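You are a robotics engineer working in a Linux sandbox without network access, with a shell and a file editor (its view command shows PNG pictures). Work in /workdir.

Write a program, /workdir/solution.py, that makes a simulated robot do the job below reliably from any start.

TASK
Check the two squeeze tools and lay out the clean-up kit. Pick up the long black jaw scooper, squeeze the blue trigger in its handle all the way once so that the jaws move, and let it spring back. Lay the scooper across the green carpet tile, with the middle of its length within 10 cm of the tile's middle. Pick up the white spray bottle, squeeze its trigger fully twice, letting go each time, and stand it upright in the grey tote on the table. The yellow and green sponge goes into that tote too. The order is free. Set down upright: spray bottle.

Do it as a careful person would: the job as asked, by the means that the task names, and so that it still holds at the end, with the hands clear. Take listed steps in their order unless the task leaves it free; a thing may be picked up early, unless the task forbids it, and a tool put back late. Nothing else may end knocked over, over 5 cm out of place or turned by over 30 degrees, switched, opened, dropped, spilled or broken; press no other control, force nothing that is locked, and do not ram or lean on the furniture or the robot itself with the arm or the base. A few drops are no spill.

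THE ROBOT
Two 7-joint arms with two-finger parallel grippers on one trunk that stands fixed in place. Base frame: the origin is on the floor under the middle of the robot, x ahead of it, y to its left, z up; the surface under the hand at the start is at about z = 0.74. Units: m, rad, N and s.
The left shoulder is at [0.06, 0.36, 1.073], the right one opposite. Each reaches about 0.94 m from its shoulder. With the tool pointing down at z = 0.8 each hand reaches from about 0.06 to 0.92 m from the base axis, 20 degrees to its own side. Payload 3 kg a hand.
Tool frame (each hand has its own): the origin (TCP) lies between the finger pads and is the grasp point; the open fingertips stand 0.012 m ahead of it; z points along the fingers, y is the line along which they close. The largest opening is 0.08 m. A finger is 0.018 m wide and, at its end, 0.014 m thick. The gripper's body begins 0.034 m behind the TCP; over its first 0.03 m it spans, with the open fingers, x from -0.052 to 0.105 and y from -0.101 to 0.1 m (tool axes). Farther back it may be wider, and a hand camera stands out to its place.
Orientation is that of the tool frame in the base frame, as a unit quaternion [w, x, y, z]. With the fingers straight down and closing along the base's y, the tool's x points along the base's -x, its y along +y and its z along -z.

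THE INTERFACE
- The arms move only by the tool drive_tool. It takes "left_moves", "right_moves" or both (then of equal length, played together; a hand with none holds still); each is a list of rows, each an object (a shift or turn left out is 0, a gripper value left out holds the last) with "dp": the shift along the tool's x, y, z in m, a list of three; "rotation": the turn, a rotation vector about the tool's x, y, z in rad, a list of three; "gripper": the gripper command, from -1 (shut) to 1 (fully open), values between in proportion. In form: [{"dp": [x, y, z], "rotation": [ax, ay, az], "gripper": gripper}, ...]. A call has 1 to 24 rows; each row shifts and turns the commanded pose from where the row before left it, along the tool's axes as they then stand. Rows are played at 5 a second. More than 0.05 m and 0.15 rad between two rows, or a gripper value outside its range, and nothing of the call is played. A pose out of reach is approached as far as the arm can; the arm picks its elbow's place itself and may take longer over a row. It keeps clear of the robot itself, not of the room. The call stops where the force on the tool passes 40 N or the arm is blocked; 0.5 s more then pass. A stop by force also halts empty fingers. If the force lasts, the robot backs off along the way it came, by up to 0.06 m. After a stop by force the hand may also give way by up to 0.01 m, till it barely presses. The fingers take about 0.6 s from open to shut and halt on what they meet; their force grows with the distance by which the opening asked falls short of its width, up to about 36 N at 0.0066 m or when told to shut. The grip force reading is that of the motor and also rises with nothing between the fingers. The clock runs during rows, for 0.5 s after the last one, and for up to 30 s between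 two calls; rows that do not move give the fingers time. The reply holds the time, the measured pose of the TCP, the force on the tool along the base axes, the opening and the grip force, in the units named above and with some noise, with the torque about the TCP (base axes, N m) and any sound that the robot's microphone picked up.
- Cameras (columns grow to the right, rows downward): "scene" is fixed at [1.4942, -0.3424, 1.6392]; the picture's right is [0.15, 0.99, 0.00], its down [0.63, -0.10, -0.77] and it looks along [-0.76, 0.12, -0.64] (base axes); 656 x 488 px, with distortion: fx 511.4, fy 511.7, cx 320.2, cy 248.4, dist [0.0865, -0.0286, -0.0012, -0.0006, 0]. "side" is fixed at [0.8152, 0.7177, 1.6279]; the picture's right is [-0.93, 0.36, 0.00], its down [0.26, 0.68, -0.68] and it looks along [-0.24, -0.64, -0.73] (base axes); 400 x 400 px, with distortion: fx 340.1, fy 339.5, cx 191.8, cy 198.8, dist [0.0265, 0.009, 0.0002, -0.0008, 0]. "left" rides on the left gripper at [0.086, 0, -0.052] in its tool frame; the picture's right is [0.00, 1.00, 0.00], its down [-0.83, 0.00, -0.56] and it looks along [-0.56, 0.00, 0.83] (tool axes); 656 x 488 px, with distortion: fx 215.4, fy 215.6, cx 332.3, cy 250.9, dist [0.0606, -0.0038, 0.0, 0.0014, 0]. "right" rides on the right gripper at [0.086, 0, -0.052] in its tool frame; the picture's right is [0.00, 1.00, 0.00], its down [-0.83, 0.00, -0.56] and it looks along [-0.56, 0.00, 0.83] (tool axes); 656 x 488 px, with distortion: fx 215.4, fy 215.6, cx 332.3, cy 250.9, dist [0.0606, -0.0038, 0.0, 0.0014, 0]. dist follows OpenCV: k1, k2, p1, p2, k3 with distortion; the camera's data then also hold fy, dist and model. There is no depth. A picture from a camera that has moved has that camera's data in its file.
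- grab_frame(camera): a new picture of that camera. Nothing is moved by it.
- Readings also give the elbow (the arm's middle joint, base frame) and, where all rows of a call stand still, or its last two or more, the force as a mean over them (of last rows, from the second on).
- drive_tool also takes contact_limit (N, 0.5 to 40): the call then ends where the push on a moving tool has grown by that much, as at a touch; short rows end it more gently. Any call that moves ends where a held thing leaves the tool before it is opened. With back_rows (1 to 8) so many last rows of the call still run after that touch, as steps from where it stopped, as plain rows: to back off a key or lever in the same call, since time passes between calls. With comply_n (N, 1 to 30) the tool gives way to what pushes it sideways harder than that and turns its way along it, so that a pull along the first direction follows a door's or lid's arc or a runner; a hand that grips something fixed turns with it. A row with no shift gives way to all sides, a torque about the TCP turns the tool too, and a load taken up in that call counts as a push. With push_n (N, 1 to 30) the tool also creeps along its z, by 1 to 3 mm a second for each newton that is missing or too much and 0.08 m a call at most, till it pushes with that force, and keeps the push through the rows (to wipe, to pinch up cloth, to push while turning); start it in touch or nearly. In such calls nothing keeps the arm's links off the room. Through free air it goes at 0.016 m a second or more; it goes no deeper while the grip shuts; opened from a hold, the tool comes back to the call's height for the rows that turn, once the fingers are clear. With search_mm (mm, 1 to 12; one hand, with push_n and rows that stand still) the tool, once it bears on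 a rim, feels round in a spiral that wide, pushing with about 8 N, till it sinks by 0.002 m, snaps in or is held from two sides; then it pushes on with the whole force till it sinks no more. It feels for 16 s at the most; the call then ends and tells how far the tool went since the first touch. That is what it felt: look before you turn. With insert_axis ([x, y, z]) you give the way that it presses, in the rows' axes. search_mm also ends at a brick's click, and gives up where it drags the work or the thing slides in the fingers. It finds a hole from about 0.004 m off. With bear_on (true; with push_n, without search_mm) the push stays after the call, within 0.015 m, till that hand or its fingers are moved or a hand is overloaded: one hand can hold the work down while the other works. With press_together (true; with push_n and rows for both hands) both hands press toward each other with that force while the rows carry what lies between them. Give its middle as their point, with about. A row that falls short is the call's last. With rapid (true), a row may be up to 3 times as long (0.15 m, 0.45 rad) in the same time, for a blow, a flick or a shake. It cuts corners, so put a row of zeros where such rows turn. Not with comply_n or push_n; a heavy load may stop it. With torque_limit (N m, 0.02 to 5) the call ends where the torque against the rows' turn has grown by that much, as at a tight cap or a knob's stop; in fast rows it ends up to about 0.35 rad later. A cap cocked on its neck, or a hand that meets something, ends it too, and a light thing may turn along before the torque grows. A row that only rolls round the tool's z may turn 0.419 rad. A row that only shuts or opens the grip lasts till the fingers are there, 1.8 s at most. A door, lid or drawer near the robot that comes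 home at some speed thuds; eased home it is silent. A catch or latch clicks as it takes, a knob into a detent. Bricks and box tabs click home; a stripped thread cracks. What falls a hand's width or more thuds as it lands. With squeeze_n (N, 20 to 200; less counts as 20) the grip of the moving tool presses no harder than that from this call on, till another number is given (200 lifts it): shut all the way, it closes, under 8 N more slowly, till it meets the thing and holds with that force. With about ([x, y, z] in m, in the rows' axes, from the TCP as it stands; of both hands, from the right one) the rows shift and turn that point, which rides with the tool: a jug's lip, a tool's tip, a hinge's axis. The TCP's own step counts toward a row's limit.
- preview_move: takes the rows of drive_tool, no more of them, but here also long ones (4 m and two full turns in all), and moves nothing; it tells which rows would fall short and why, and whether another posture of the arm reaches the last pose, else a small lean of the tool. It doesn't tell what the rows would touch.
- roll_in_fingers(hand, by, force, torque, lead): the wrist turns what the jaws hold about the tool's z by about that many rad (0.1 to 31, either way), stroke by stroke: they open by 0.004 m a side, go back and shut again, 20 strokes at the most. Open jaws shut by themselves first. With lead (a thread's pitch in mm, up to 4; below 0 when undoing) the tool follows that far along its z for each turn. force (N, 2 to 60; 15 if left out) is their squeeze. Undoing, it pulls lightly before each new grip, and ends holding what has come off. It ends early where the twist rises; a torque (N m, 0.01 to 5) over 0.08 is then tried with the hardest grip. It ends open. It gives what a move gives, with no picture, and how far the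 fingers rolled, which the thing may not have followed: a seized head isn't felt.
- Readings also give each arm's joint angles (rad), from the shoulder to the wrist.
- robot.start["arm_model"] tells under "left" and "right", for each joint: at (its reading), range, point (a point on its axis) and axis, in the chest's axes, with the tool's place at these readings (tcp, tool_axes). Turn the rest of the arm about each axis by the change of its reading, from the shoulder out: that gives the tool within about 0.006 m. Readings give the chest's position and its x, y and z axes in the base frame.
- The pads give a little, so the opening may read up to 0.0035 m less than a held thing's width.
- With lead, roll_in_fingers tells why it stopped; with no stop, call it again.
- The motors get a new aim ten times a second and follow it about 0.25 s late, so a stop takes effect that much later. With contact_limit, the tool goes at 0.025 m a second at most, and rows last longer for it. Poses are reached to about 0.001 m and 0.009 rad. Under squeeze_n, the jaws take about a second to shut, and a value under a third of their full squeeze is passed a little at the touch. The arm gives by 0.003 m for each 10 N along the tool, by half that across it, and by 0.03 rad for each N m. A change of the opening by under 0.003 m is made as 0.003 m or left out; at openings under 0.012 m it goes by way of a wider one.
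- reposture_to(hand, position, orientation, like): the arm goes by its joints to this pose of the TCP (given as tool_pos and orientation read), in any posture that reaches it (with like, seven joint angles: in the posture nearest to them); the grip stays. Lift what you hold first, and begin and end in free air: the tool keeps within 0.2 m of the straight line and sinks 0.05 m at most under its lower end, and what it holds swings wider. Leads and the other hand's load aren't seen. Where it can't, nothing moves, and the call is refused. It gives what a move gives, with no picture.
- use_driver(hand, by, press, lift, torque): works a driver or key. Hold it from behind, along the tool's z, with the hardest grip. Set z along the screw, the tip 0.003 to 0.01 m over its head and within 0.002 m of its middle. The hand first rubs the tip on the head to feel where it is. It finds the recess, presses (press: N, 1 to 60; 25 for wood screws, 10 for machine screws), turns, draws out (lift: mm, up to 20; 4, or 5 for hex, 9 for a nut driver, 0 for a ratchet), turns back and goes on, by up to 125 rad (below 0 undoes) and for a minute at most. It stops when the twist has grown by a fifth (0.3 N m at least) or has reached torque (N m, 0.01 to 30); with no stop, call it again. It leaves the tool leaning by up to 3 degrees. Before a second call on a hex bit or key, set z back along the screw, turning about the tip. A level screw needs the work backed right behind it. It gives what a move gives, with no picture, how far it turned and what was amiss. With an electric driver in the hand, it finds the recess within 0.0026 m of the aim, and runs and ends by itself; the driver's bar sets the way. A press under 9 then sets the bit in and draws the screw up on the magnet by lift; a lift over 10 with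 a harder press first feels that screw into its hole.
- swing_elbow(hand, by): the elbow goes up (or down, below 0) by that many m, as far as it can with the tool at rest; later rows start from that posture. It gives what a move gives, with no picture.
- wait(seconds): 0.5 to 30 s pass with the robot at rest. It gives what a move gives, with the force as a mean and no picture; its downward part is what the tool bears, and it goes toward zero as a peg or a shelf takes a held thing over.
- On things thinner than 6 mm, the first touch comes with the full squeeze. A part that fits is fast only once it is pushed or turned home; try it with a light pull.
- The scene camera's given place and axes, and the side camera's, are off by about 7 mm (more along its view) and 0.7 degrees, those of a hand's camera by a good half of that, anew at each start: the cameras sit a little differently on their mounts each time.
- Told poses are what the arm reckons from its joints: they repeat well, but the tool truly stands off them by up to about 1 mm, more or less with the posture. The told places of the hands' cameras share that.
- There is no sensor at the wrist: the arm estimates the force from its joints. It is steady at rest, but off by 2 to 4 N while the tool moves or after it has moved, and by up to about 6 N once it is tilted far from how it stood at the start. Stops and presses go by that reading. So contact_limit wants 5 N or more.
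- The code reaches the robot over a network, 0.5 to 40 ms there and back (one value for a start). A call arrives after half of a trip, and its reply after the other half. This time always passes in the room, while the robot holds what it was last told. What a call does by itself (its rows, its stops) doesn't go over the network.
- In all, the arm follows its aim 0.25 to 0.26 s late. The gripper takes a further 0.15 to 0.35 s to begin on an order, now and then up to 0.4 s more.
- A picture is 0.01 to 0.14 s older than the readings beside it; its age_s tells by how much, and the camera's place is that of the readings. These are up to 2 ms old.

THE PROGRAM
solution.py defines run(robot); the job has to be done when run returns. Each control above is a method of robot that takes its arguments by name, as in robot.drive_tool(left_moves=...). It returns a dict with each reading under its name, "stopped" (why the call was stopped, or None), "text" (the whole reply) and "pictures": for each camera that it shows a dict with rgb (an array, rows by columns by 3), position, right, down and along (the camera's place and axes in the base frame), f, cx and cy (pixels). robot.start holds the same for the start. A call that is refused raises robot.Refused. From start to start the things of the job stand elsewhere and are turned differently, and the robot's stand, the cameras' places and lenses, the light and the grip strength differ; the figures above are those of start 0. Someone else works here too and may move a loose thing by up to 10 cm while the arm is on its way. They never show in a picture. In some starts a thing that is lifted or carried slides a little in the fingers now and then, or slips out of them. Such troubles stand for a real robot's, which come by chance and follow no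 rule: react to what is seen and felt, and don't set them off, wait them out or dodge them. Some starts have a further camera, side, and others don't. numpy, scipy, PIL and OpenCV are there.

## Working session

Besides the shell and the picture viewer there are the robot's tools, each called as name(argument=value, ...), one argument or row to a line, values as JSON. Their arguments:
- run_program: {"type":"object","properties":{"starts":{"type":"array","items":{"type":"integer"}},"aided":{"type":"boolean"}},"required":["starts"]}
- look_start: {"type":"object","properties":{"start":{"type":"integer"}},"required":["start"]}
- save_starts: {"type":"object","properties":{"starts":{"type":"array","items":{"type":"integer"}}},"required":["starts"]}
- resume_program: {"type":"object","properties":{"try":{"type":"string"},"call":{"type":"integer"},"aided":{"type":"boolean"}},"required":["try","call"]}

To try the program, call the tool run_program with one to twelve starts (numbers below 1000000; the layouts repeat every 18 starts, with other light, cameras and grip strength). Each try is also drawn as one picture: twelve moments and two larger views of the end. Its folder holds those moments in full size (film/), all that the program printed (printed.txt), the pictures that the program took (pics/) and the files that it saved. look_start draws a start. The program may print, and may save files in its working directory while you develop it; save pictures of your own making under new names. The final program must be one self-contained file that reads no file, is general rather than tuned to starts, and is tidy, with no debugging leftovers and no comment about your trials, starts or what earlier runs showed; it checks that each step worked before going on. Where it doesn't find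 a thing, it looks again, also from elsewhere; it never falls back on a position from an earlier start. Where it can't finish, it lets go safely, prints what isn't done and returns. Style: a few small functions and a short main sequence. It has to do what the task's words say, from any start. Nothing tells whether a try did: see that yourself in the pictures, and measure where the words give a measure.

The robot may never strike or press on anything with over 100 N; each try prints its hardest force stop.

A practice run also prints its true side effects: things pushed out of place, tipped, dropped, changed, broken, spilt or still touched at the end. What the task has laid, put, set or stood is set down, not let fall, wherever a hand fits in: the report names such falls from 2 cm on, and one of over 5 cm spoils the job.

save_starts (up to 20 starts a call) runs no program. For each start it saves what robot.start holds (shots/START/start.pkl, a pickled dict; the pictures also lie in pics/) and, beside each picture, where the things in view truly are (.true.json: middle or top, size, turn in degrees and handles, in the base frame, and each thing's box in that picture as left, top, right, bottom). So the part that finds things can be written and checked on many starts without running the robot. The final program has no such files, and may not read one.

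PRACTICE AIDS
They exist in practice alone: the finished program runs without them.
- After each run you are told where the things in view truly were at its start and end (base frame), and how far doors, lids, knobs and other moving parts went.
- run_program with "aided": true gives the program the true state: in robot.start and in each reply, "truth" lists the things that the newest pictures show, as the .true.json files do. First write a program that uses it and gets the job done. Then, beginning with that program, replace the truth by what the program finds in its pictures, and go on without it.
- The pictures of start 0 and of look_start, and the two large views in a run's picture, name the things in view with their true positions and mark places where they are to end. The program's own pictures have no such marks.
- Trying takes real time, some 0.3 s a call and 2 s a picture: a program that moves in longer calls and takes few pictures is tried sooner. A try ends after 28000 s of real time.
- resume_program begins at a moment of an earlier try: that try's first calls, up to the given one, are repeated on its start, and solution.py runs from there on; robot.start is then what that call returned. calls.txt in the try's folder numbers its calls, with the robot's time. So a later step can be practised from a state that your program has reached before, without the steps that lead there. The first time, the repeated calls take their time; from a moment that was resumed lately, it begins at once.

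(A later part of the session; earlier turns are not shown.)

View /workdir/out/scenes0.png

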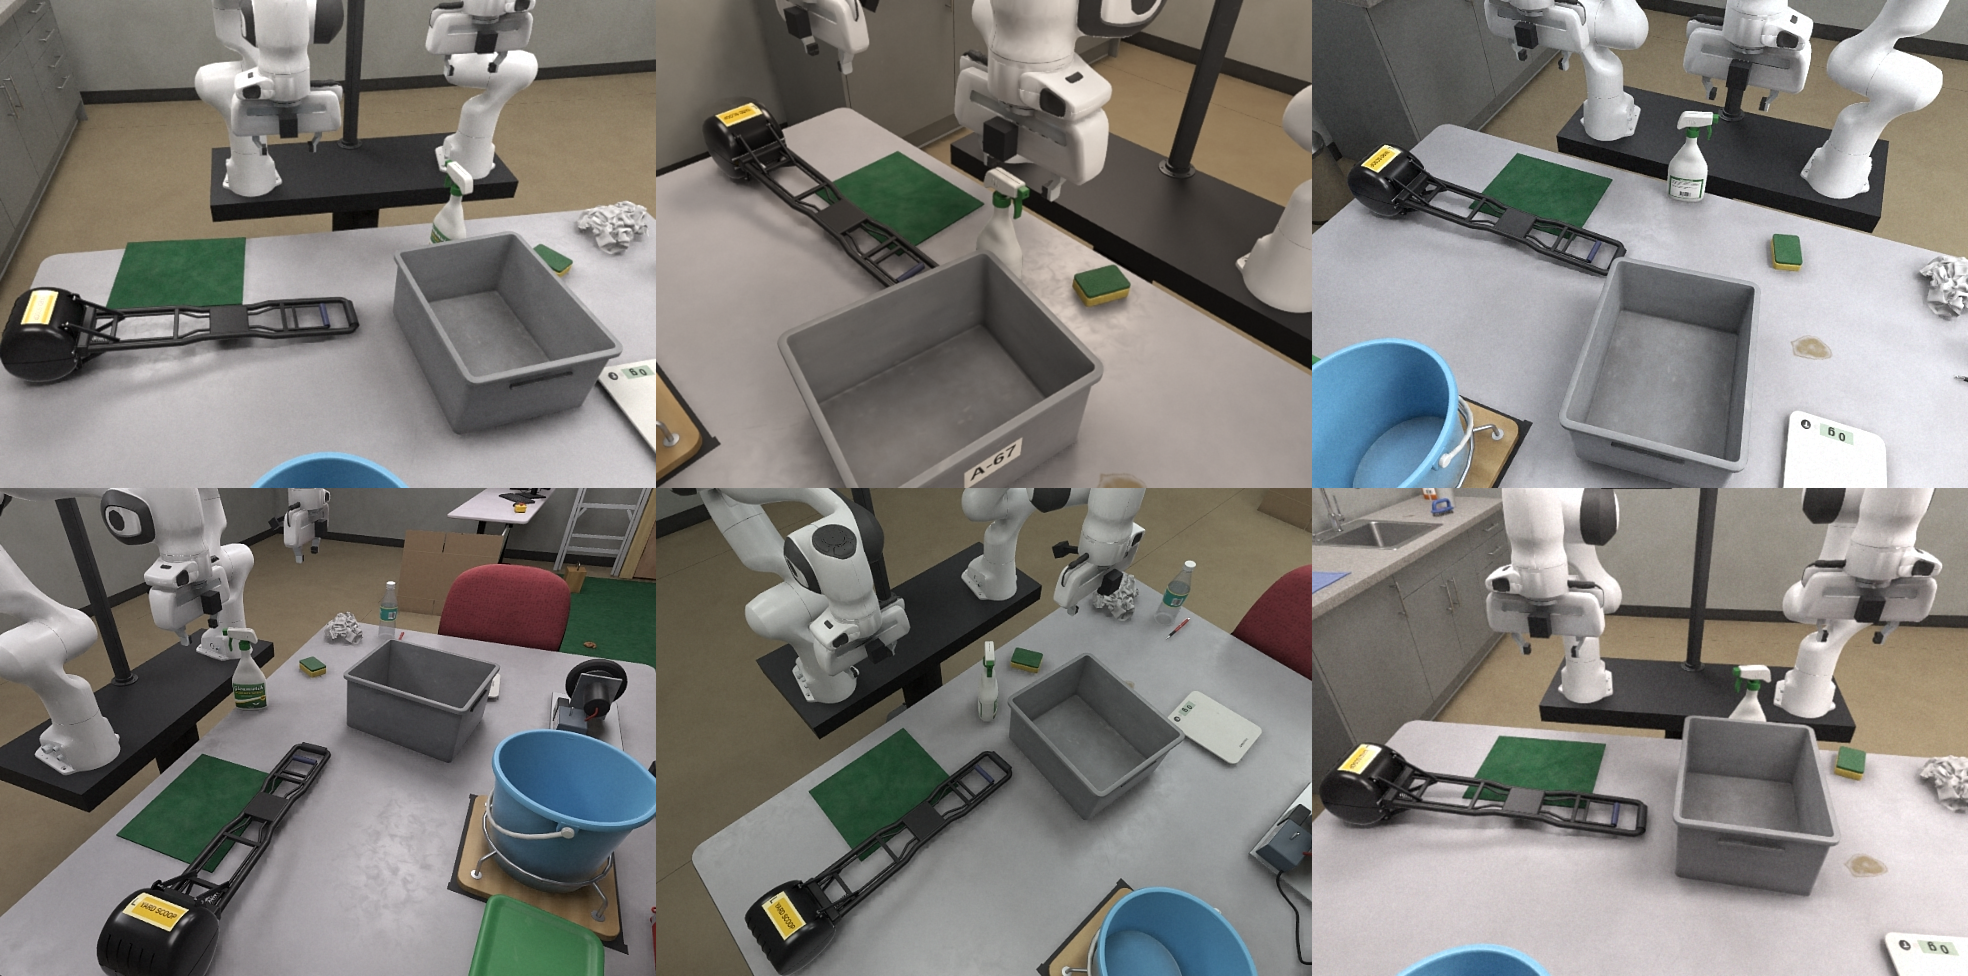

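View /workdir/out/scenes1.png

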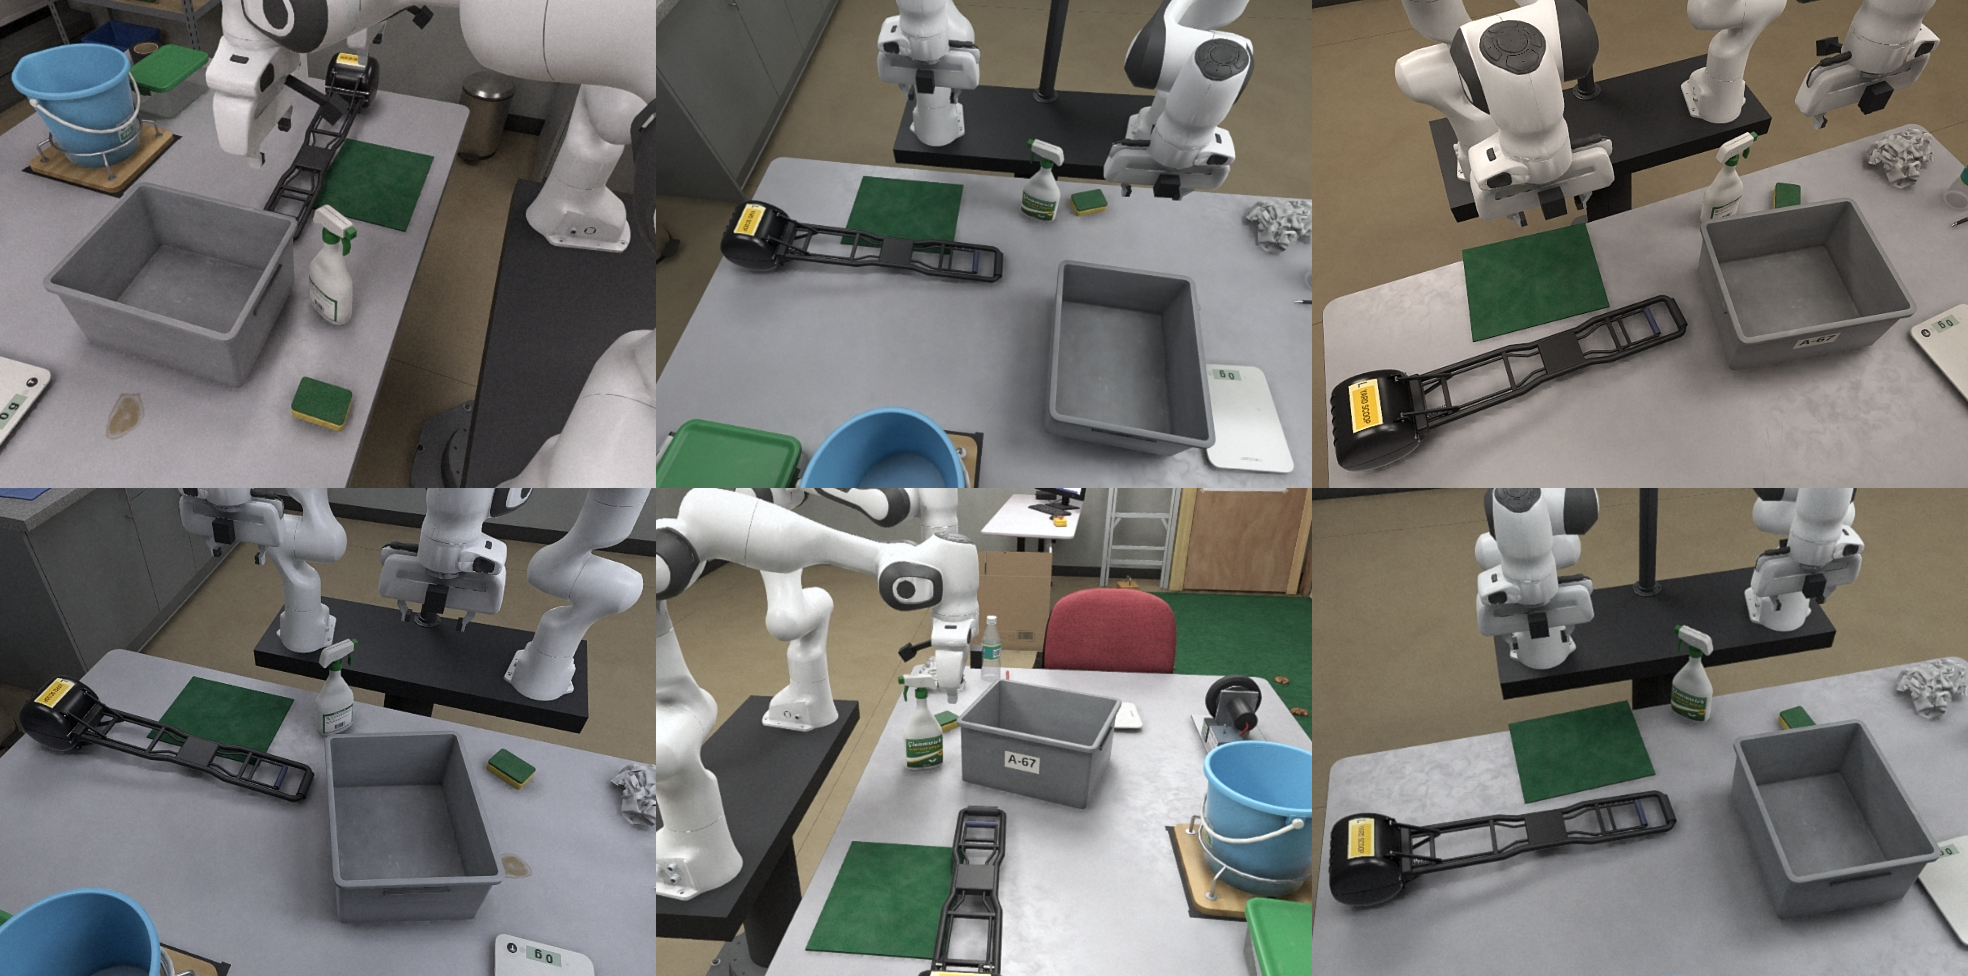

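View /workdir/out/scenes2.png

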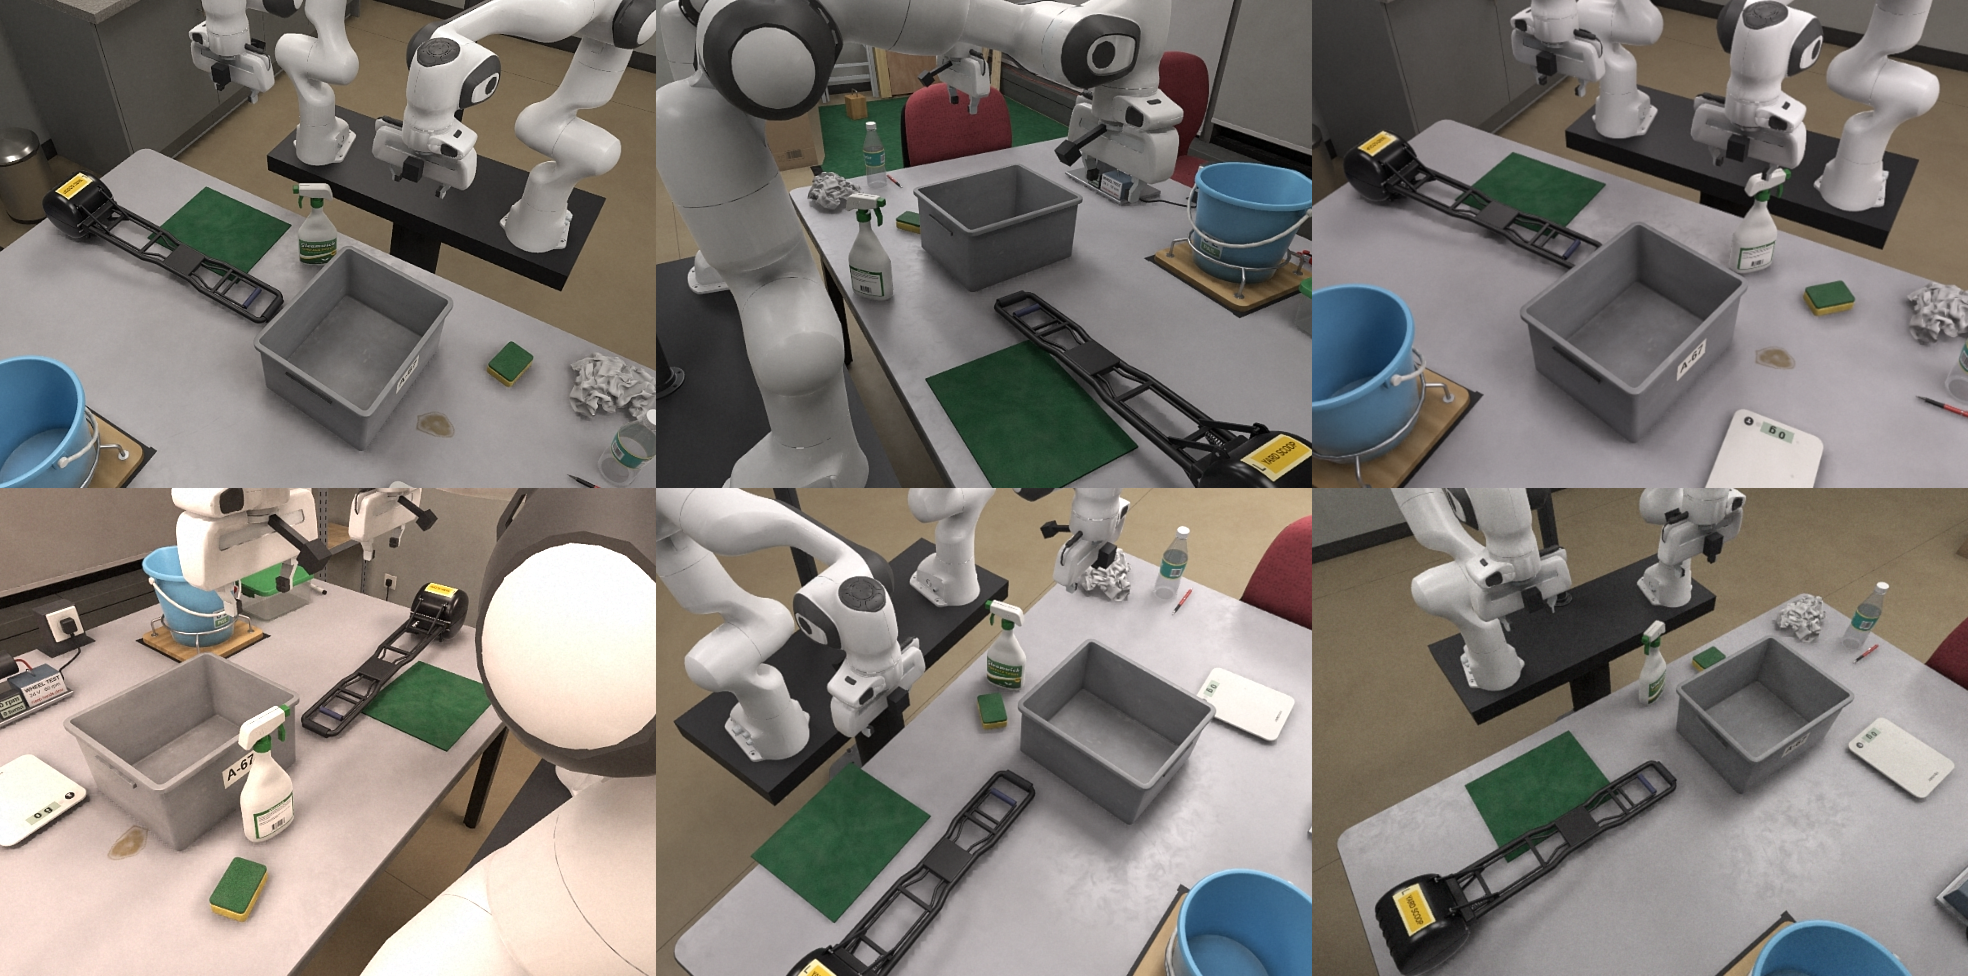

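```bash
cd /workdir; cat > dev/base.py <<'E'
import numpy as np, cv2, json, pickle
from scipy.spatial.transform import Rotation as Rot
np.set_printoptions(precision=4, suppress=True, linewidth=160)
UP = np.array([0,0,1.])
def unit(v):
    v=np.asarray(v,float); return v/np.linalg.norm(v)
def frame(z, y):
    z=unit(z); y=unit(np.asarray(y,float)-z*np.dot(y,z)); return np.c_[np.cross(y,z),y,z]
def rz(a): return Rot.from_rotvec([0,0,a]).as_matrix()
DOWN=frame([0,0,-1],[0,1,0])
class Bot:
    def __init__(s, robot):
        s.r=robot; s.last=dict(robot.start); s.truth={}
        s.take(robot.start)
    def take(s, rep):
        s.last.update(rep)
        for t in rep.get('truth',[]) if isinstance(rep.get('truth'),list) else (rep.get('truth') or {}).get('things',[]): s.truth[t['name']]=t
        return rep
    def pose(s,h):
        q=s.last[h+'_orientation']
        return np.array(s.last[h+'_tool_pos']), Rot.from_quat([q[1],q[2],q[3],q[0]]).as_matrix()
    def rows(s,h,p,R,step=0.04,turn=0.13,n=None):
        p0,R0=s.pose(h)
        rv=Rot.from_matrix(R0.T@R).as_rotvec()
        n=n or max(1,int(np.ceil(max(np.linalg.norm(p-p0)/step,np.linalg.norm(rv)/turn))))
        out=[]
        for i in range(n):
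            Ri=R0@Rot.from_rotvec(rv*i/n).as_matrix()
            out.append({'dp':(Ri.T@(p-p0)/n).tolist(),'rotation':(rv/n).tolist()})
        return out
    def move(s,h,p,R=None,step=0.04,turn=0.13,**kw):
        p=np.asarray(p,float)
        if R is None: R=s.pose(h)[1]
        rows=s.rows(h,p,R,step,turn)
        for i in range(0,len(rows),24):
            rep=s.take(s.r.drive_tool(**{h+'_moves':rows[i:i+24]},**kw))
            if rep['stopped']: print('STOPPED',rep['stopped']); break
        p1,R1=s.pose(h)
        print('move',h,p,'err',p1-p,round(float(np.linalg.norm(Rot.from_matrix(R1.T@R).as_rotvec())),4),'F',s.last[h+'_wrist_force'],'q',s.last[h+'_joint angles'])
        return rep
    def grip(s,h,w,n=4,**kw):
        g=float(np.clip(w/0.04-1,-1,1))
        rep=s.take(s.r.drive_tool(**{h+'_moves':[{'gripper':g}]+[{}]*(n-1)},**kw))
        print('grip',h,w,'->',s.last[h+'_gripper_width'],s.last[h+'_gripper_force'],'F',s.last[h+'_wrist_force'],rep['stopped'])
        return rep
    def pic(s,c):
        return s.take(s.r.grab_frame(camera=c))['pictures'][c]
E
cat > dev/e1.py <<'E'
def run(robot):
    b=Bot(robot)
    print(type(robot.start.get('truth')), robot.start.get('truth'))
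    T=b.truth
    c=np.array(T['jaw scooper']['centre'])
    R=frame([0.56,0,-0.83],[0,1,0])
    R=frame([-0.3,0,-0.95],[0,1,0])
    rep=b.move('right',[c[0]+0.03,c[1]+0.22,0.95],R)
    print(rep['text']); print(rep.keys(), rep.get('pictures',{}).keys())
    rep=robot.grab_frame(camera='right'); print(rep['text'], rep.keys())
    b.move('right',[c[0]+0.05,c[1]+0.23,0.83],R); b.pic('right')
    b.move('right',[c[0]+0.05,c[1]+0.0,0.87],R); b.pic('right')
    b.move('right',[c[0]+0.05,c[1]-0.2,0.92],R); b.pic('right')
    b.move('right',[c[0]+0.05,c[1]-0.35,0.98],R); b.pic('right')
    b.move('right',[c[0]+0.05,c[1]-0.1,1.15],R); b.pic('right')
    b.move('right',[c[0]-0.15,c[1]+0.2,0.85],DOWN); b.pic('right')
    b.move('right',[c[0]-0.15,c[1]+0.2,0.79],DOWN); b.pic('right')
    b.move('right',[c[0]-0.15,c[1]-0.0,0.79],DOWN); b.pic('right')
    b.move('right',[c[0]-0.15,c[1]-0.2,0.79],DOWN); b.pic('right')
    b.move('right',[c[0]-0.15,c[1]-0.1,1.1],DOWN)
    s=np.array(T['spray bottle']['centre']); a=np.radians(T['spray bottle']['yaw'])
    ex=rz(a)[:,0]; ey=rz(a)[:,1]
    b.move('left',s+[0.07,0,0.22],R); b.pic('left')
    Rl=rz(a-np.pi/2)@DOWN
    b.move('left',s+ey*0.15+[0,0,0.25],Rl); b.pic('left')
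    b.move('left',s+ey*0.13+[0,0,0.10],Rl); b.pic('left')
    Rl2=frame(-ey*0.6-UP*0.8,Rl[:,1])
    b.move('left',s+ey*0.07+[0,0,0.08],Rl2); b.pic('left')
    b.move('left',s+ey*0.12+[0,0,0.0],Rl2); b.pic('left')
    print(robot.preview_move(left_moves=[{'dp':[0,0,-1.0]}]))
E
cat dev/base.py dev/e1.py > solution.py
```

```text
(no output)
```

run_program(
  starts=[0],
  aided=true,
)

```text
start 0: the program ran to its end; ended at 28 s after 32 calls; force stops 0; side effects: none; picture: runs/002_start0/film.png
truly, at the start (base frame, m): sponge middle [0.563, 0.385, 0.756]; grey tote middle [0.815, 0.101, 0.83], turned -174.0 degrees; jaw scooper middle [0.685, -0.443, 0.782], turned 2.0 degrees; scooper trigger middle [0.686, -0.464, 0.784], slid to -0.0 (shut 0.0, open 0.034); carpet tile middle [0.457, -0.558, 0.742], turned -94.0 degrees; spray bottle middle [0.493, 0.131, 0.875], turned 14.0 degrees; spray bottle trigger middle [0.457, 0.123, 0.965], turned to -0.0 degrees (shut 0.0, open 20.0); rack box top [0.815, 0.101, 0.744], turned -174.0 degrees
truly, at the end (base frame, m): sponge middle [0.563, 0.385, 0.756]; grey tote middle [0.815, 0.101, 0.83], turned -174.0 degrees; jaw scooper middle [0.685, -0.443, 0.782], turned 2.0 degrees; scooper trigger middle [0.686, -0.464, 0.784], slid to -0.0 (shut 0.0, open 0.034); carpet tile middle [0.457, -0.558, 0.742], turned -94.0 degrees; spray bottle middle [0.493, 0.131, 0.875], turned 14.0 degrees; spray bottle trigger middle [0.457, 0.123, 0.965], turned to -0.0 degrees (shut 0.0, open 20.0); rack box top [0.815, 0.101, 0.744], turned -174.0 degrees; front scooper jaw middle [0.697, -0.79, 0.864], turned to -0.0 degrees (shut 0.0, open 42.0); crumpled paper towel middle [0.458, 0.623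, 0.787], its own corners [[0.404, 0.683, 0.741], [0.434, 0.558, 0.74], [0.551, 0.59, 0.766], [0.507, 0.693, 0.759]], 29% lying open; back scooper jaw middle [0.698, -0.8, 0.772], turned to -0.0 degrees (shut 0.0, open 42.0)
truly, parts that move: scooper trigger slides from 0 (shut) to 34 (open) mm: -0 at the start, -0 to -0 on the way, -0 at the end; spray bottle trigger turns from 0 (shut) to 20 (open) degrees: -0 at the start, -0 to -0 on the way, -0 at the end; front scooper jaw turns from 0 (shut) to 42 (open) degrees: -0 at the start, -0 to -0 on the way, -0 at the end; back scooper jaw turns from 0 (shut) to 42 (open) degrees: -0 at the start, -0 to -0 on the way, -0 at the end
[0.8, 0.1, 1.4] q [0.642, -0.18, -0.367, 2.663, 1.056, 0.562, -1.951]
move left [0.464  0.2474 0.875 ] err [ 0.0007 -0.0008  0.0002] 0.0067 F [0.9, -1.2, 2.9] q [0.611, 0.023, -0.443, 2.669, 1.353, 0.614, -2.368]
{'stopped': None, 'text': 'left hand would fall short: row 1 (row 1: the arm is stretched; short by 0.263 m and 0.0 rad; no clear posture reaches the last pose from here)', 'left hand would fall short': 'row 1 (row 1: the arm is stretched; short by 0.263 m and 0.0 rad; no clear posture reaches the last pose from here)', 'truth': [{'name': 'sponge', 'centre': [0.563, 0.385, 0.756], 'corners': [[0.617, 0.382, 0.743], [0.586, 0.434, 0.743], [0.509, 0.387, 0.757], [0.54, 0.336, 0.743]], 'top_z': 0.772}, {'name': 'grey tote', 'centre': [0.815, 0.101, 0.83], 'size': [0.36, 0.3, 0.18], 'yaw': -174.0, 'tilt': 0, 'foot_top_z': [0.74, 0.92]}, {'name': 'jaw scooper', 'centre': [0.685, -0.443, 0.782], 'size': [0.12, 0.032, 0.604], 'yaw': 2.0, 'tilt': 96, 'foot_top_z': [0.735, 0.828], 'handles': [[0.675, -0.155, 0.752]]}, {'name': 'scooper trigger', 'centre': [0.686, -0.464, 0.784], 'handles':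 [[0.678, -0.218, 0.759]], 'moves': 'slides', 'axis': [-0.03, 0.99, -0.1], 'now': -0.0, 'shut_open': [0.0, 0.034]}, {'name': 'carpet tile', 'centre': [0.457, -0.558, 0.742], 'size': [0.32, 0.26, 0.005], 'yaw': -94.0, 'tilt': 0, 'foot_top_z': [0.74, 0.745]}, {'name': 'spray bottle', 'centre': [0.493, 0.131, 0.875], 'size': [0.111, 0.058, 0.27], 'yaw': 14.0, 'tilt': 0, 'foot_top_z': [0.74, 1.01]}, {'name': 'spray bottle trigger', 'centre': [0.457, 0.123, 0.965], 'handles': [[0.45, 0.121, 0.96]], 'moves': 'turns', 'axis': [0.24, -0.97, 0.0], 'pivot': [0.461, 0.123, 0.988], 'now': -0.0, 'shut_open': [0.0, 20.0]}, {'name': 'rack box', 'top': [0.815, 0.101, 0.744], 'size': [0.325, 0.265], 'yaw': -174.0}, {'name': 'front scooper jaw', 'centre': [0.697, -0.79, 0.864], 'moves': 'turns', 'axis': [-1.0, -0.03, 0.0], 'pivot': [0.695, -0.734, 0.823], 'now': -0.0, 'shut_open': [0.0, 42.0]}, {'name': 'crumpled paper towel', 'centre': [0.458, 0.623, 0.787], 'corners': [[0.549, 0.585, 0.76], [0.5, 0.696, 0.761], [0.377, 0.644, 0.754], [0.445, 0.528, 0.764]], 'top_z': 0.829, 'own_corners': [[0.404, 0.683, 0.741], [0.434, 0.558, 0.74], [0.551, 0.59, 0.766], [0.507, 0.693, 0.759]], 'lies_open': 0.29}, {'name': 'back scooper jaw', 'centre': [0.698, -0.8, 0.772], 'moves': 'turns', 'axis': [1.0, 0.03, 0.0], 'pivot': [0.696, -0.736, 0.8], 'now': -0.0, 'shut_open': [0.0, 42.0]}], 'pictures': {}}
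```

```bash
cd /workdir; ls runs/002_start0 runs/002_start0/pics; cut -c1-260 runs/002_start0/printed.txt | tail -n +2; cat runs/002_start0/calls.txt | cut -c1-150 | head; cat > dev/mont.py <<'E'
import sys
from PIL import Image, ImageDraw
out=sys.argv[1]; cols=int(sys.argv[2]); sc=float(sys.argv[3]); fs=sys.argv[4:]
ims=[Image.open(f).convert('RGB') for f in fs]
w,h=int(656*sc),int(488*sc)
W=Image.new('RGB',(w*cols,h*((len(ims)+cols-1)//cols)))
for i,(im,f) in enumerate(zip(ims,fs)):
    k=min(w/im.width,h/im.height); im=im.resize((int(im.width*k),int(im.height*k)),Image.LANCZOS)
    ImageDraw.Draw(im).text((3,3),'/'.join(f.split('/')[-3:]),fill=(255,0,0))
    W.paste(im,(w*(i%cols),h*(i//cols)))
W.save(out)
E
```

```text
runs/002_start0:
calls.txt
film
film.png
pics
printed.txt
solution.py

runs/002_start0/pics:
000_left.json
000_left.png
000_right.json
000_right.png
000_scene.json
000_scene.png
000_side.json
000_side.png
002_right.json
002_right.png
004_right.json
004_right.png
007_right.json
007_right.png
009_right.json
009_right.png
011_right.json
011_right.png
013_right.json
013_right.png
016_right.json
016_right.png
018_right.json
018_right.png
020_right.json
020_right.png
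022_right.json
022_right.png
026_left.json
026_left.png
028_left.json
028_left.png
031_left.json
031_left.png
033_left.json
033_left.png
035_left.json
035_left.png
move right [ 0.715 -0.223  0.95 ] err [-0.     -0.0001  0.0009] 0.004 F [0.1, -0.7, 0.8] q [0.138, 0.688, 0.073, 1.33, 0.012, 1.424, 0.199]
time_s: 2.0
left_tool_pos: [0.4706, 0.1157, 1.2401]
left_orientation: [0.0, 0.0, 1.0, 0.0]
left_wrist_force: [2.0, -1.2, 1.2]
left_wrist_torque: [0.19, 0.22, 0.02]
left_gripper_width: 0.0801
left_gripper_force: 0.0
left_joint angles: [0.368, -0.257, 0.145, 1.915, 0.037, 1.482, 0.504]
left_elbow: [0.0538, 0.3489, 1.3991]
right_tool_pos: [0.715, -0.2231, 0.9509]
right_orientation: [-0.151, 0.001, 0.989, -0.001]
right_wrist_force: [0.1, -0.7, 0.8]
right_wrist_torque: [0.02, -0.14, -0.05]
right_gripper_width: 0.0801
right_gripper_force: 0.1
right_joint angles: [0.138, 0.688, 0.073, 1.33, 0.012, 1.424, 0.199]
right_elbow: [0.3211, -0.318, 1.2651]
right joints allow a turn about the tool's z of: [2.094, -4.189]
chest position: [-0.0004, 0.0001, 1.0731]
chest axes: [[1.0, 0.0, 0.0003], [0.0, 1.0, -0.0001], [-0.0003, 0.0001, 1.0]]
dict_keys(['stopped', 'text', 'time_s', 'left_tool_pos', 'left_orientation', 'left_wrist_force', 'left_wrist_torque', 'left_gripper_width', 'left_gripper_force', 'left_joint angles', 'left_elbow', 'right_tool_pos', 'right_orientation', 'right_wrist_force', 'ri
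taken dict_keys(['stopped', 'text', 'taken', 'truth', 'pictures'])
move right [ 0.735 -0.213  0.83 ] err [ 0.0002  0.0004 -0.0002] 0.0052 F [-0.5, -0.6, 0.9] q [0.154, 0.927, 0.068, 1.232, 0.005, 1.281, 0.201]
move right [ 0.735 -0.443  0.87 ] err [ 0.0003 -0.0004 -0.0008] 0.007 F [-1.5, 0.0, -0.1] q [-0.105, 0.834, -0.014, 1.29, -0.023, 1.328, -0.11]
move right [ 0.735 -0.643  0.92 ] err [-0.0003  0.0001 -0.0002] 0.0044 F [-0.9, 0.6, -0.4] q [-0.33, 1.04, -0.079, 0.798, -0.042, 1.597, -0.379]
move right [ 0.735 -0.793  0.98 ] err [-0.0015  0.1214 -0.0491] 0.0024 F [-0.4, -0.6, -0.1] q [-0.375, 1.229, -0.086, 0.424, -0.044, 1.772, -0.421]
move right [ 0.735 -0.543  1.15 ] err [-0.0014 -0.0484 -0.0837] 0.0052 F [-0.1, 0.2, 0.0] q [-0.267, 1.019, -0.115, 0.454, -0.005, 1.957, -0.346]
move right [ 0.535 -0.243  0.85 ] err [0.0004 0.0009 0.0008] 0.002 F [0.6, -0.8, -0.3] q [0.171, 0.234, 0.068, 2.433, -0.031, 0.478, 0.267]
move right [ 0.535 -0.243  0.79 ] err [ 0.0002  0.0003 -0.0004] 0.002 F [-0.3, -0.6, 0.7] q [0.183, 0.398, 0.049, 2.414, -0.058, 0.33, 0.284]
move right [ 0.535 -0.443  0.79 ] err [ 0.     -0.0003 -0.0002] 0.006 F [0.1, -0.5, -0.3] q [-0.202, 0.384, 0.024, 2.438, -0.016, 0.318, -0.166]
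move right [ 0.535 -0.643  0.79 ] err [-0.0011 -0.0002  0.0001] 0.0035 F [0.0, -0.7, 0.4] q [-0.525, 0.508, -0.012, 2.194, 0.009, 0.442, -0.541]
move right [ 0.535 -0.543  1.1  ] err [0.0013 0.0005 0.0001] 0.0075 F [0.3, -1.1, -0.5] q [-0.396, -0.134, 0.031, 2.149, 0.0, 1.127, -0.361]
move left [0.563 0.131 1.095] err [ 0.0003  0.0004 -0.0002] 0.0032 F [-0.2, -0.9, -1.2] q [0.307, 0.175, 0.084, 1.744, 0.103, 1.508, 0.374]
move left [0.4567 0.2765 1.125 ] err [-0.0002 -0.0003  0.0004] 0.0033 F [1.4, -0.2, -0.2] q [0.3, -0.475, -0.08, 2.407, -0.038, 1.21, -1.086]
move left [0.4616 0.2571 0.975 ] err [-0.0001  0.0006 -0.0003] 0.0052 F [1.7, -0.5, 0.6] q [0.316, -0.258, -0.066, 2.628, -0.031, 0.77, -1.056]
move left [0.4761 0.1989 0.955 ] err [0.0004 0.0004 0.0005] 0.0059 F [0.8, 0.1, 1.4] q [0.642, -0.18, -0.367, 2.663, 1.056, 0.562, -1.951]
move left [0.464  0.2474 0.875 ] err [ 0.0007 -0.0008  0.0002] 0.0067 F [0.9, -1.2, 2.9] q [0.611, 0.023, -0.443, 2.669, 1.353, 0.614, -2.368]
{'stopped': None, 'text': 'left hand would fall short: row 1 (row 1: the arm is stretched; short by 0.263 m and 0.0 rad; no clear posture reaches the last pose from here)', 'left hand would fall short': 'row 1 (row 1: the arm is stretched; short by 0.263 m and
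1 2.0 s drive_tool
2 2.0 s grab_frame
3 3.3 s drive_tool
4 3.3 s grab_frame
5 5.0 s drive_tool
6 5.0 s grab_frame
7 6.8 s drive_tool
8 6.8 s grab_frame
9 7.8 s drive_tool
10 7.8 s grab_frame
```

```bash
cd /workdir/runs/002_start0/pics; python3 /workdir/dev/mont.py /workdir/out/a.png 3 1 002_right.png 004_right.png 007_right.png 009_right.png 018_right.png 022_right.png;  python3 /workdir/dev/mont.py /workdir/out/b.png 3 1 026_left.png 028_left.png 031_left.png 033_left.png 035_left.png 020_right.png
```

```text
(no output)
```

View /workdir/out/a.png

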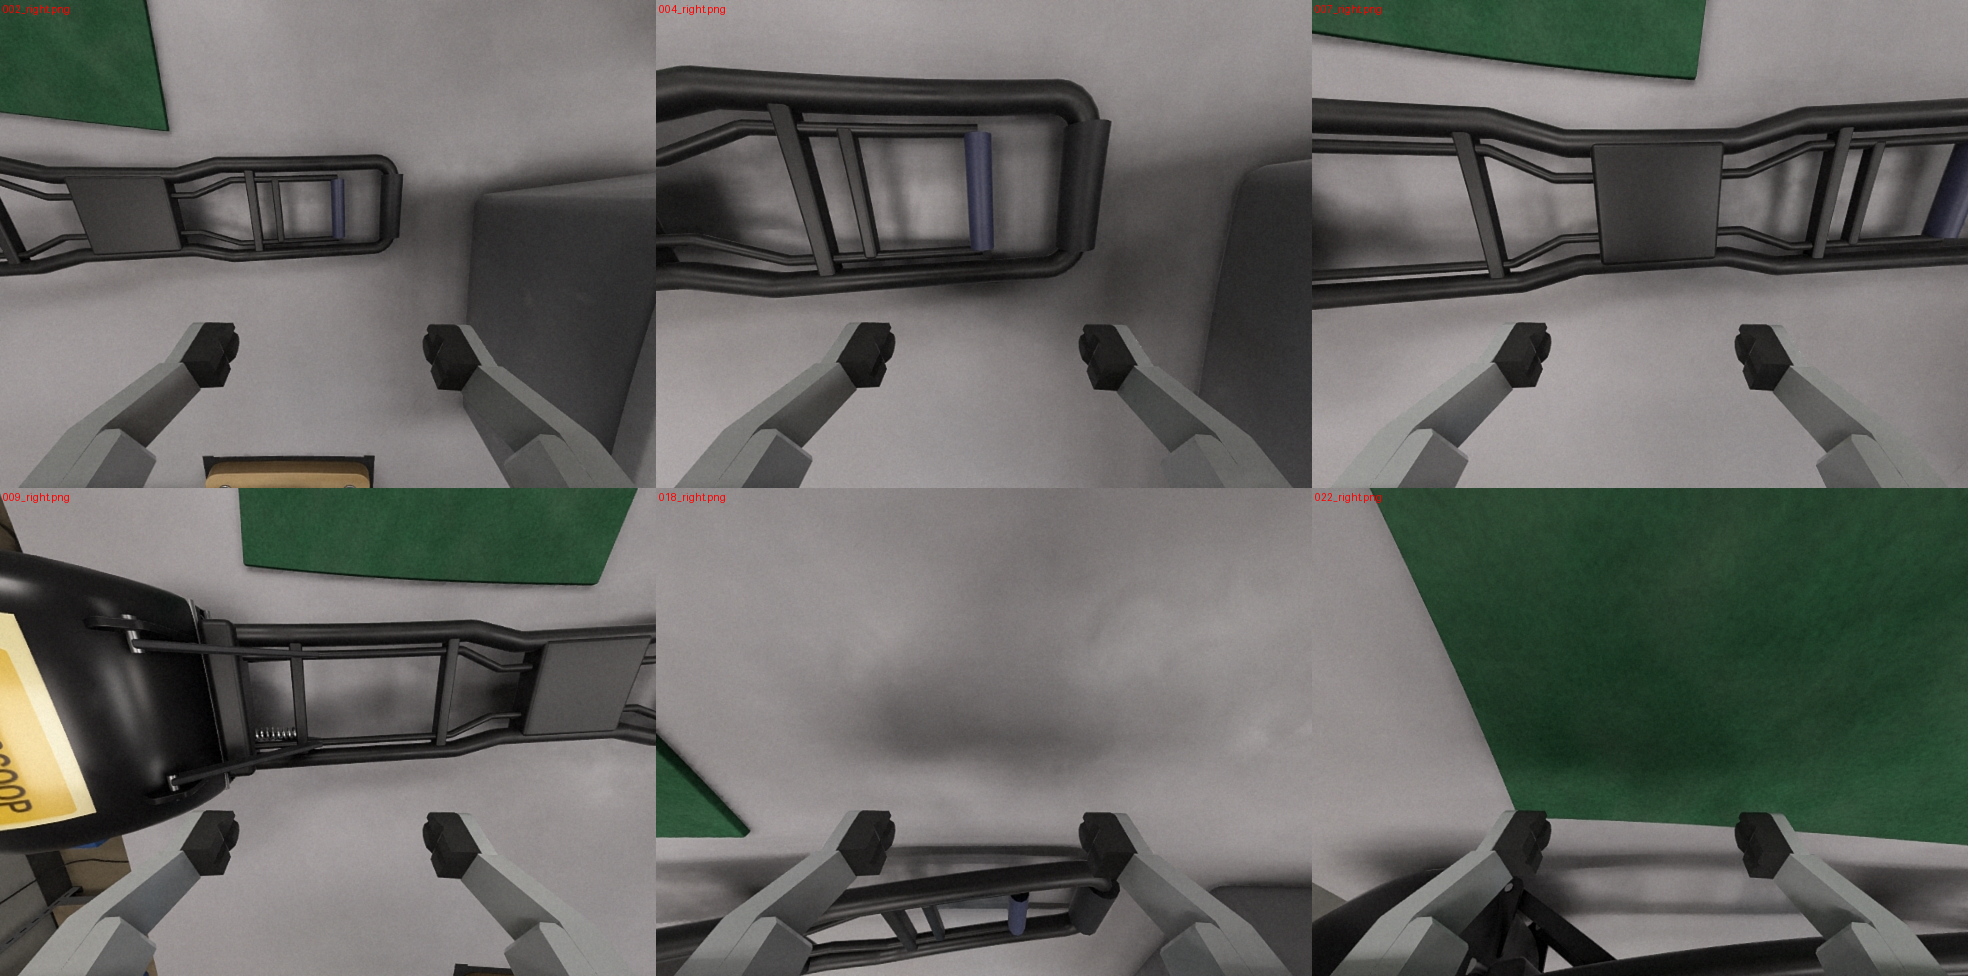

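View /workdir/out/b.png

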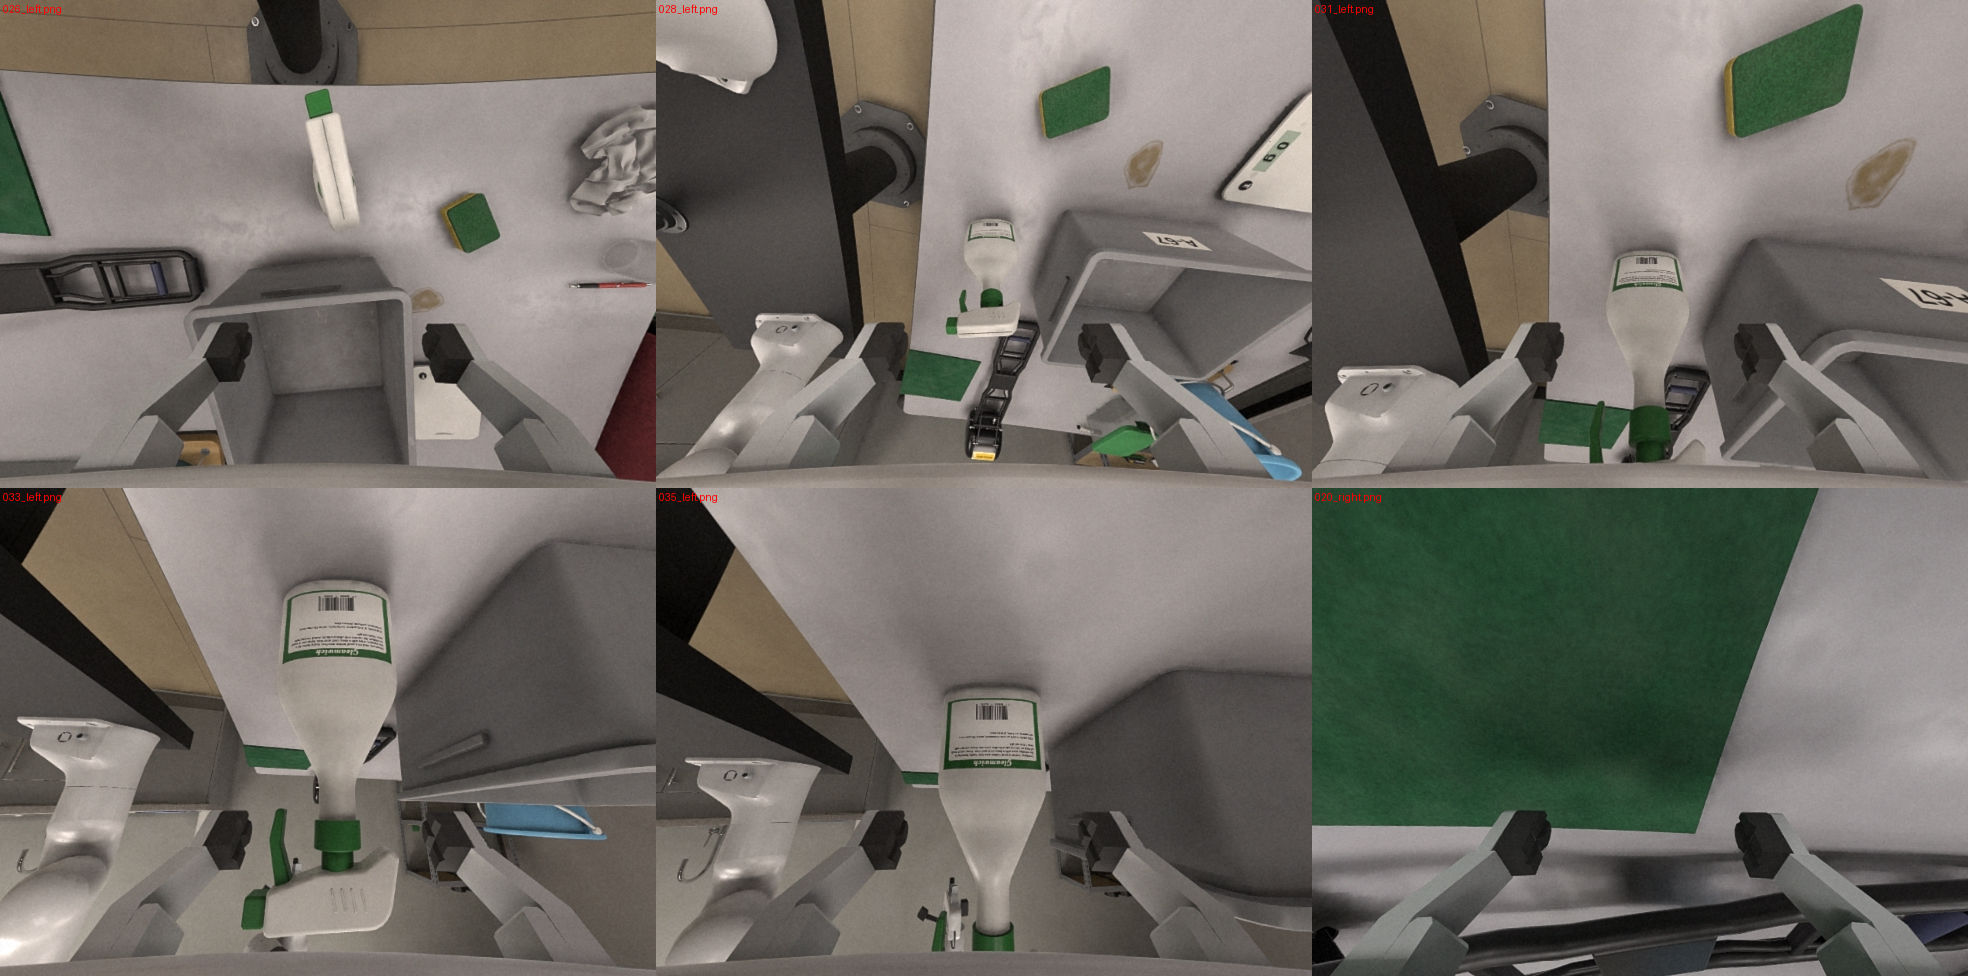

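```bash
cd /workdir; cat > dev/cam.py <<'E'
import numpy as np, cv2, json
from PIL import Image
def load(f):
    p=json.load(open(f.replace('.png','.json')))
    p={k:(np.array(v) if isinstance(v,list) else v) for k,v in p.items()}
    p['rgb']=np.array(Image.open(f).convert('RGB')); return p
def project(p,X):
    d=np.asarray(X,float)-p['position']
    z=d@p['along']; x=d@p['right']/z; y=d@p['down']/z
    k1,k2,p1,p2,k3=p['dist']; r=x*x+y*y; s=1+k1*r+k2*r*r+k3*r**3
    u=p['f']*(x*s+2*p1*x*y+p2*(r+2*x*x))+p['cx']; v=p['fy']*(y*s+p1*(r+2*y*y)+2*p2*x*y)+p['cy']
    bad=(z<=0.01)|(r>5)
    return np.stack([np.where(bad,-1e3,u),np.where(bad,-1e3,v)],-1)
def rect(p,o,a,b,ar,br,res,grid=0.01):
    A=np.arange(ar[0],ar[1],res); B=np.arange(br[1],br[0],-res)
    X=o+A[None,:,None]*a+B[:,None,None]*b
    uv=project(p,X).astype(np.float32)
    im=cv2.remap(p['rgb'],uv[...,0],uv[...,1],cv2.INTER_CUBIC)
    im=(255*(im/255.)**0.7).astype(np.uint8)
    if grid:
        ov=im.copy()
        for g in np.arange(np.ceil(ar[0]/grid),ar[1]/grid):
            x=int(round((g*grid-ar[0])/res)); cv2.line(ov,(x,0),(x,im.shape[0]),(255,0,0) if g%5==0 else (0,255,255),1)
        for g in np.arange(np.ceil(br[0]/grid),br[1]/grid):
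            y=int(round((br[1]-g*grid)/res)); cv2.line(ov,(0,y),(im.shape[1],y),(255,0,0) if g%5==0 else (0,255,255),1)
        im=cv2.addWeighted(im,0.7,ov,0.3,0)
        for g in np.arange(np.ceil(ar[0]/grid),ar[1]/grid):
            if g%5==0: cv2.putText(im,'%d'%round(g*grid*1000),(int((g*grid-ar[0])/res),12),0,0.45,(255,255,0),1)
        for g in np.arange(np.ceil(br[0]/grid),br[1]/grid):
            if g%5==0: cv2.putText(im,'%d'%round(g*grid*1000),(0,int((br[1]-g*grid)/res)),0,0.45,(255,255,0),1)
    return im
E
python3 - <<'E'
import sys; sys.path.insert(0,'/workdir/dev')
from cam import *
D='/workdir/runs/002_start0/pics/'
h=np.array([0.675,-0.155,0.752]); c=np.array([0.685,-0.443,0.782])
a=(h-c)/np.linalg.norm(h-c); b=np.cross([0,0,1],a); b/=np.linalg.norm(b); print(a,b)
ims=[rect(load(D+f),h,a,b,(-0.76,0.04),(-0.09,0.09),0.00042) for f in ['004_right.png','007_right.png','009_right.png']]
Image.fromarray(np.vstack(ims)).save('/workdir/out/a.png')
s=np.array([0.493,0.131,0.74]); y=np.radians(14); ex=np.array([np.cos(y),np.sin(y),0])
ims=[rect(load(D+f),s,ex,np.array([0,0,1.]),(-0.08,0.08),(-0.01,0.29),0.0003) for f in ['033_left.png','035_left.png']]
ims.append(rect(load(D+'026_left.png'),s+[0,0,0.265],np.cross(ex,[0,0,1]),ex,(-0.05,0.05),(-0.15,0.15),0.0003)[:1000])
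Image.fromarray(np.hstack([i[:999] for i in ims])).save('/workdir/out/b.png')
E
```

```text
[-0.03451478  0.9940258  -0.10354435] [-0.99939773 -0.03470131  0.        ]
```

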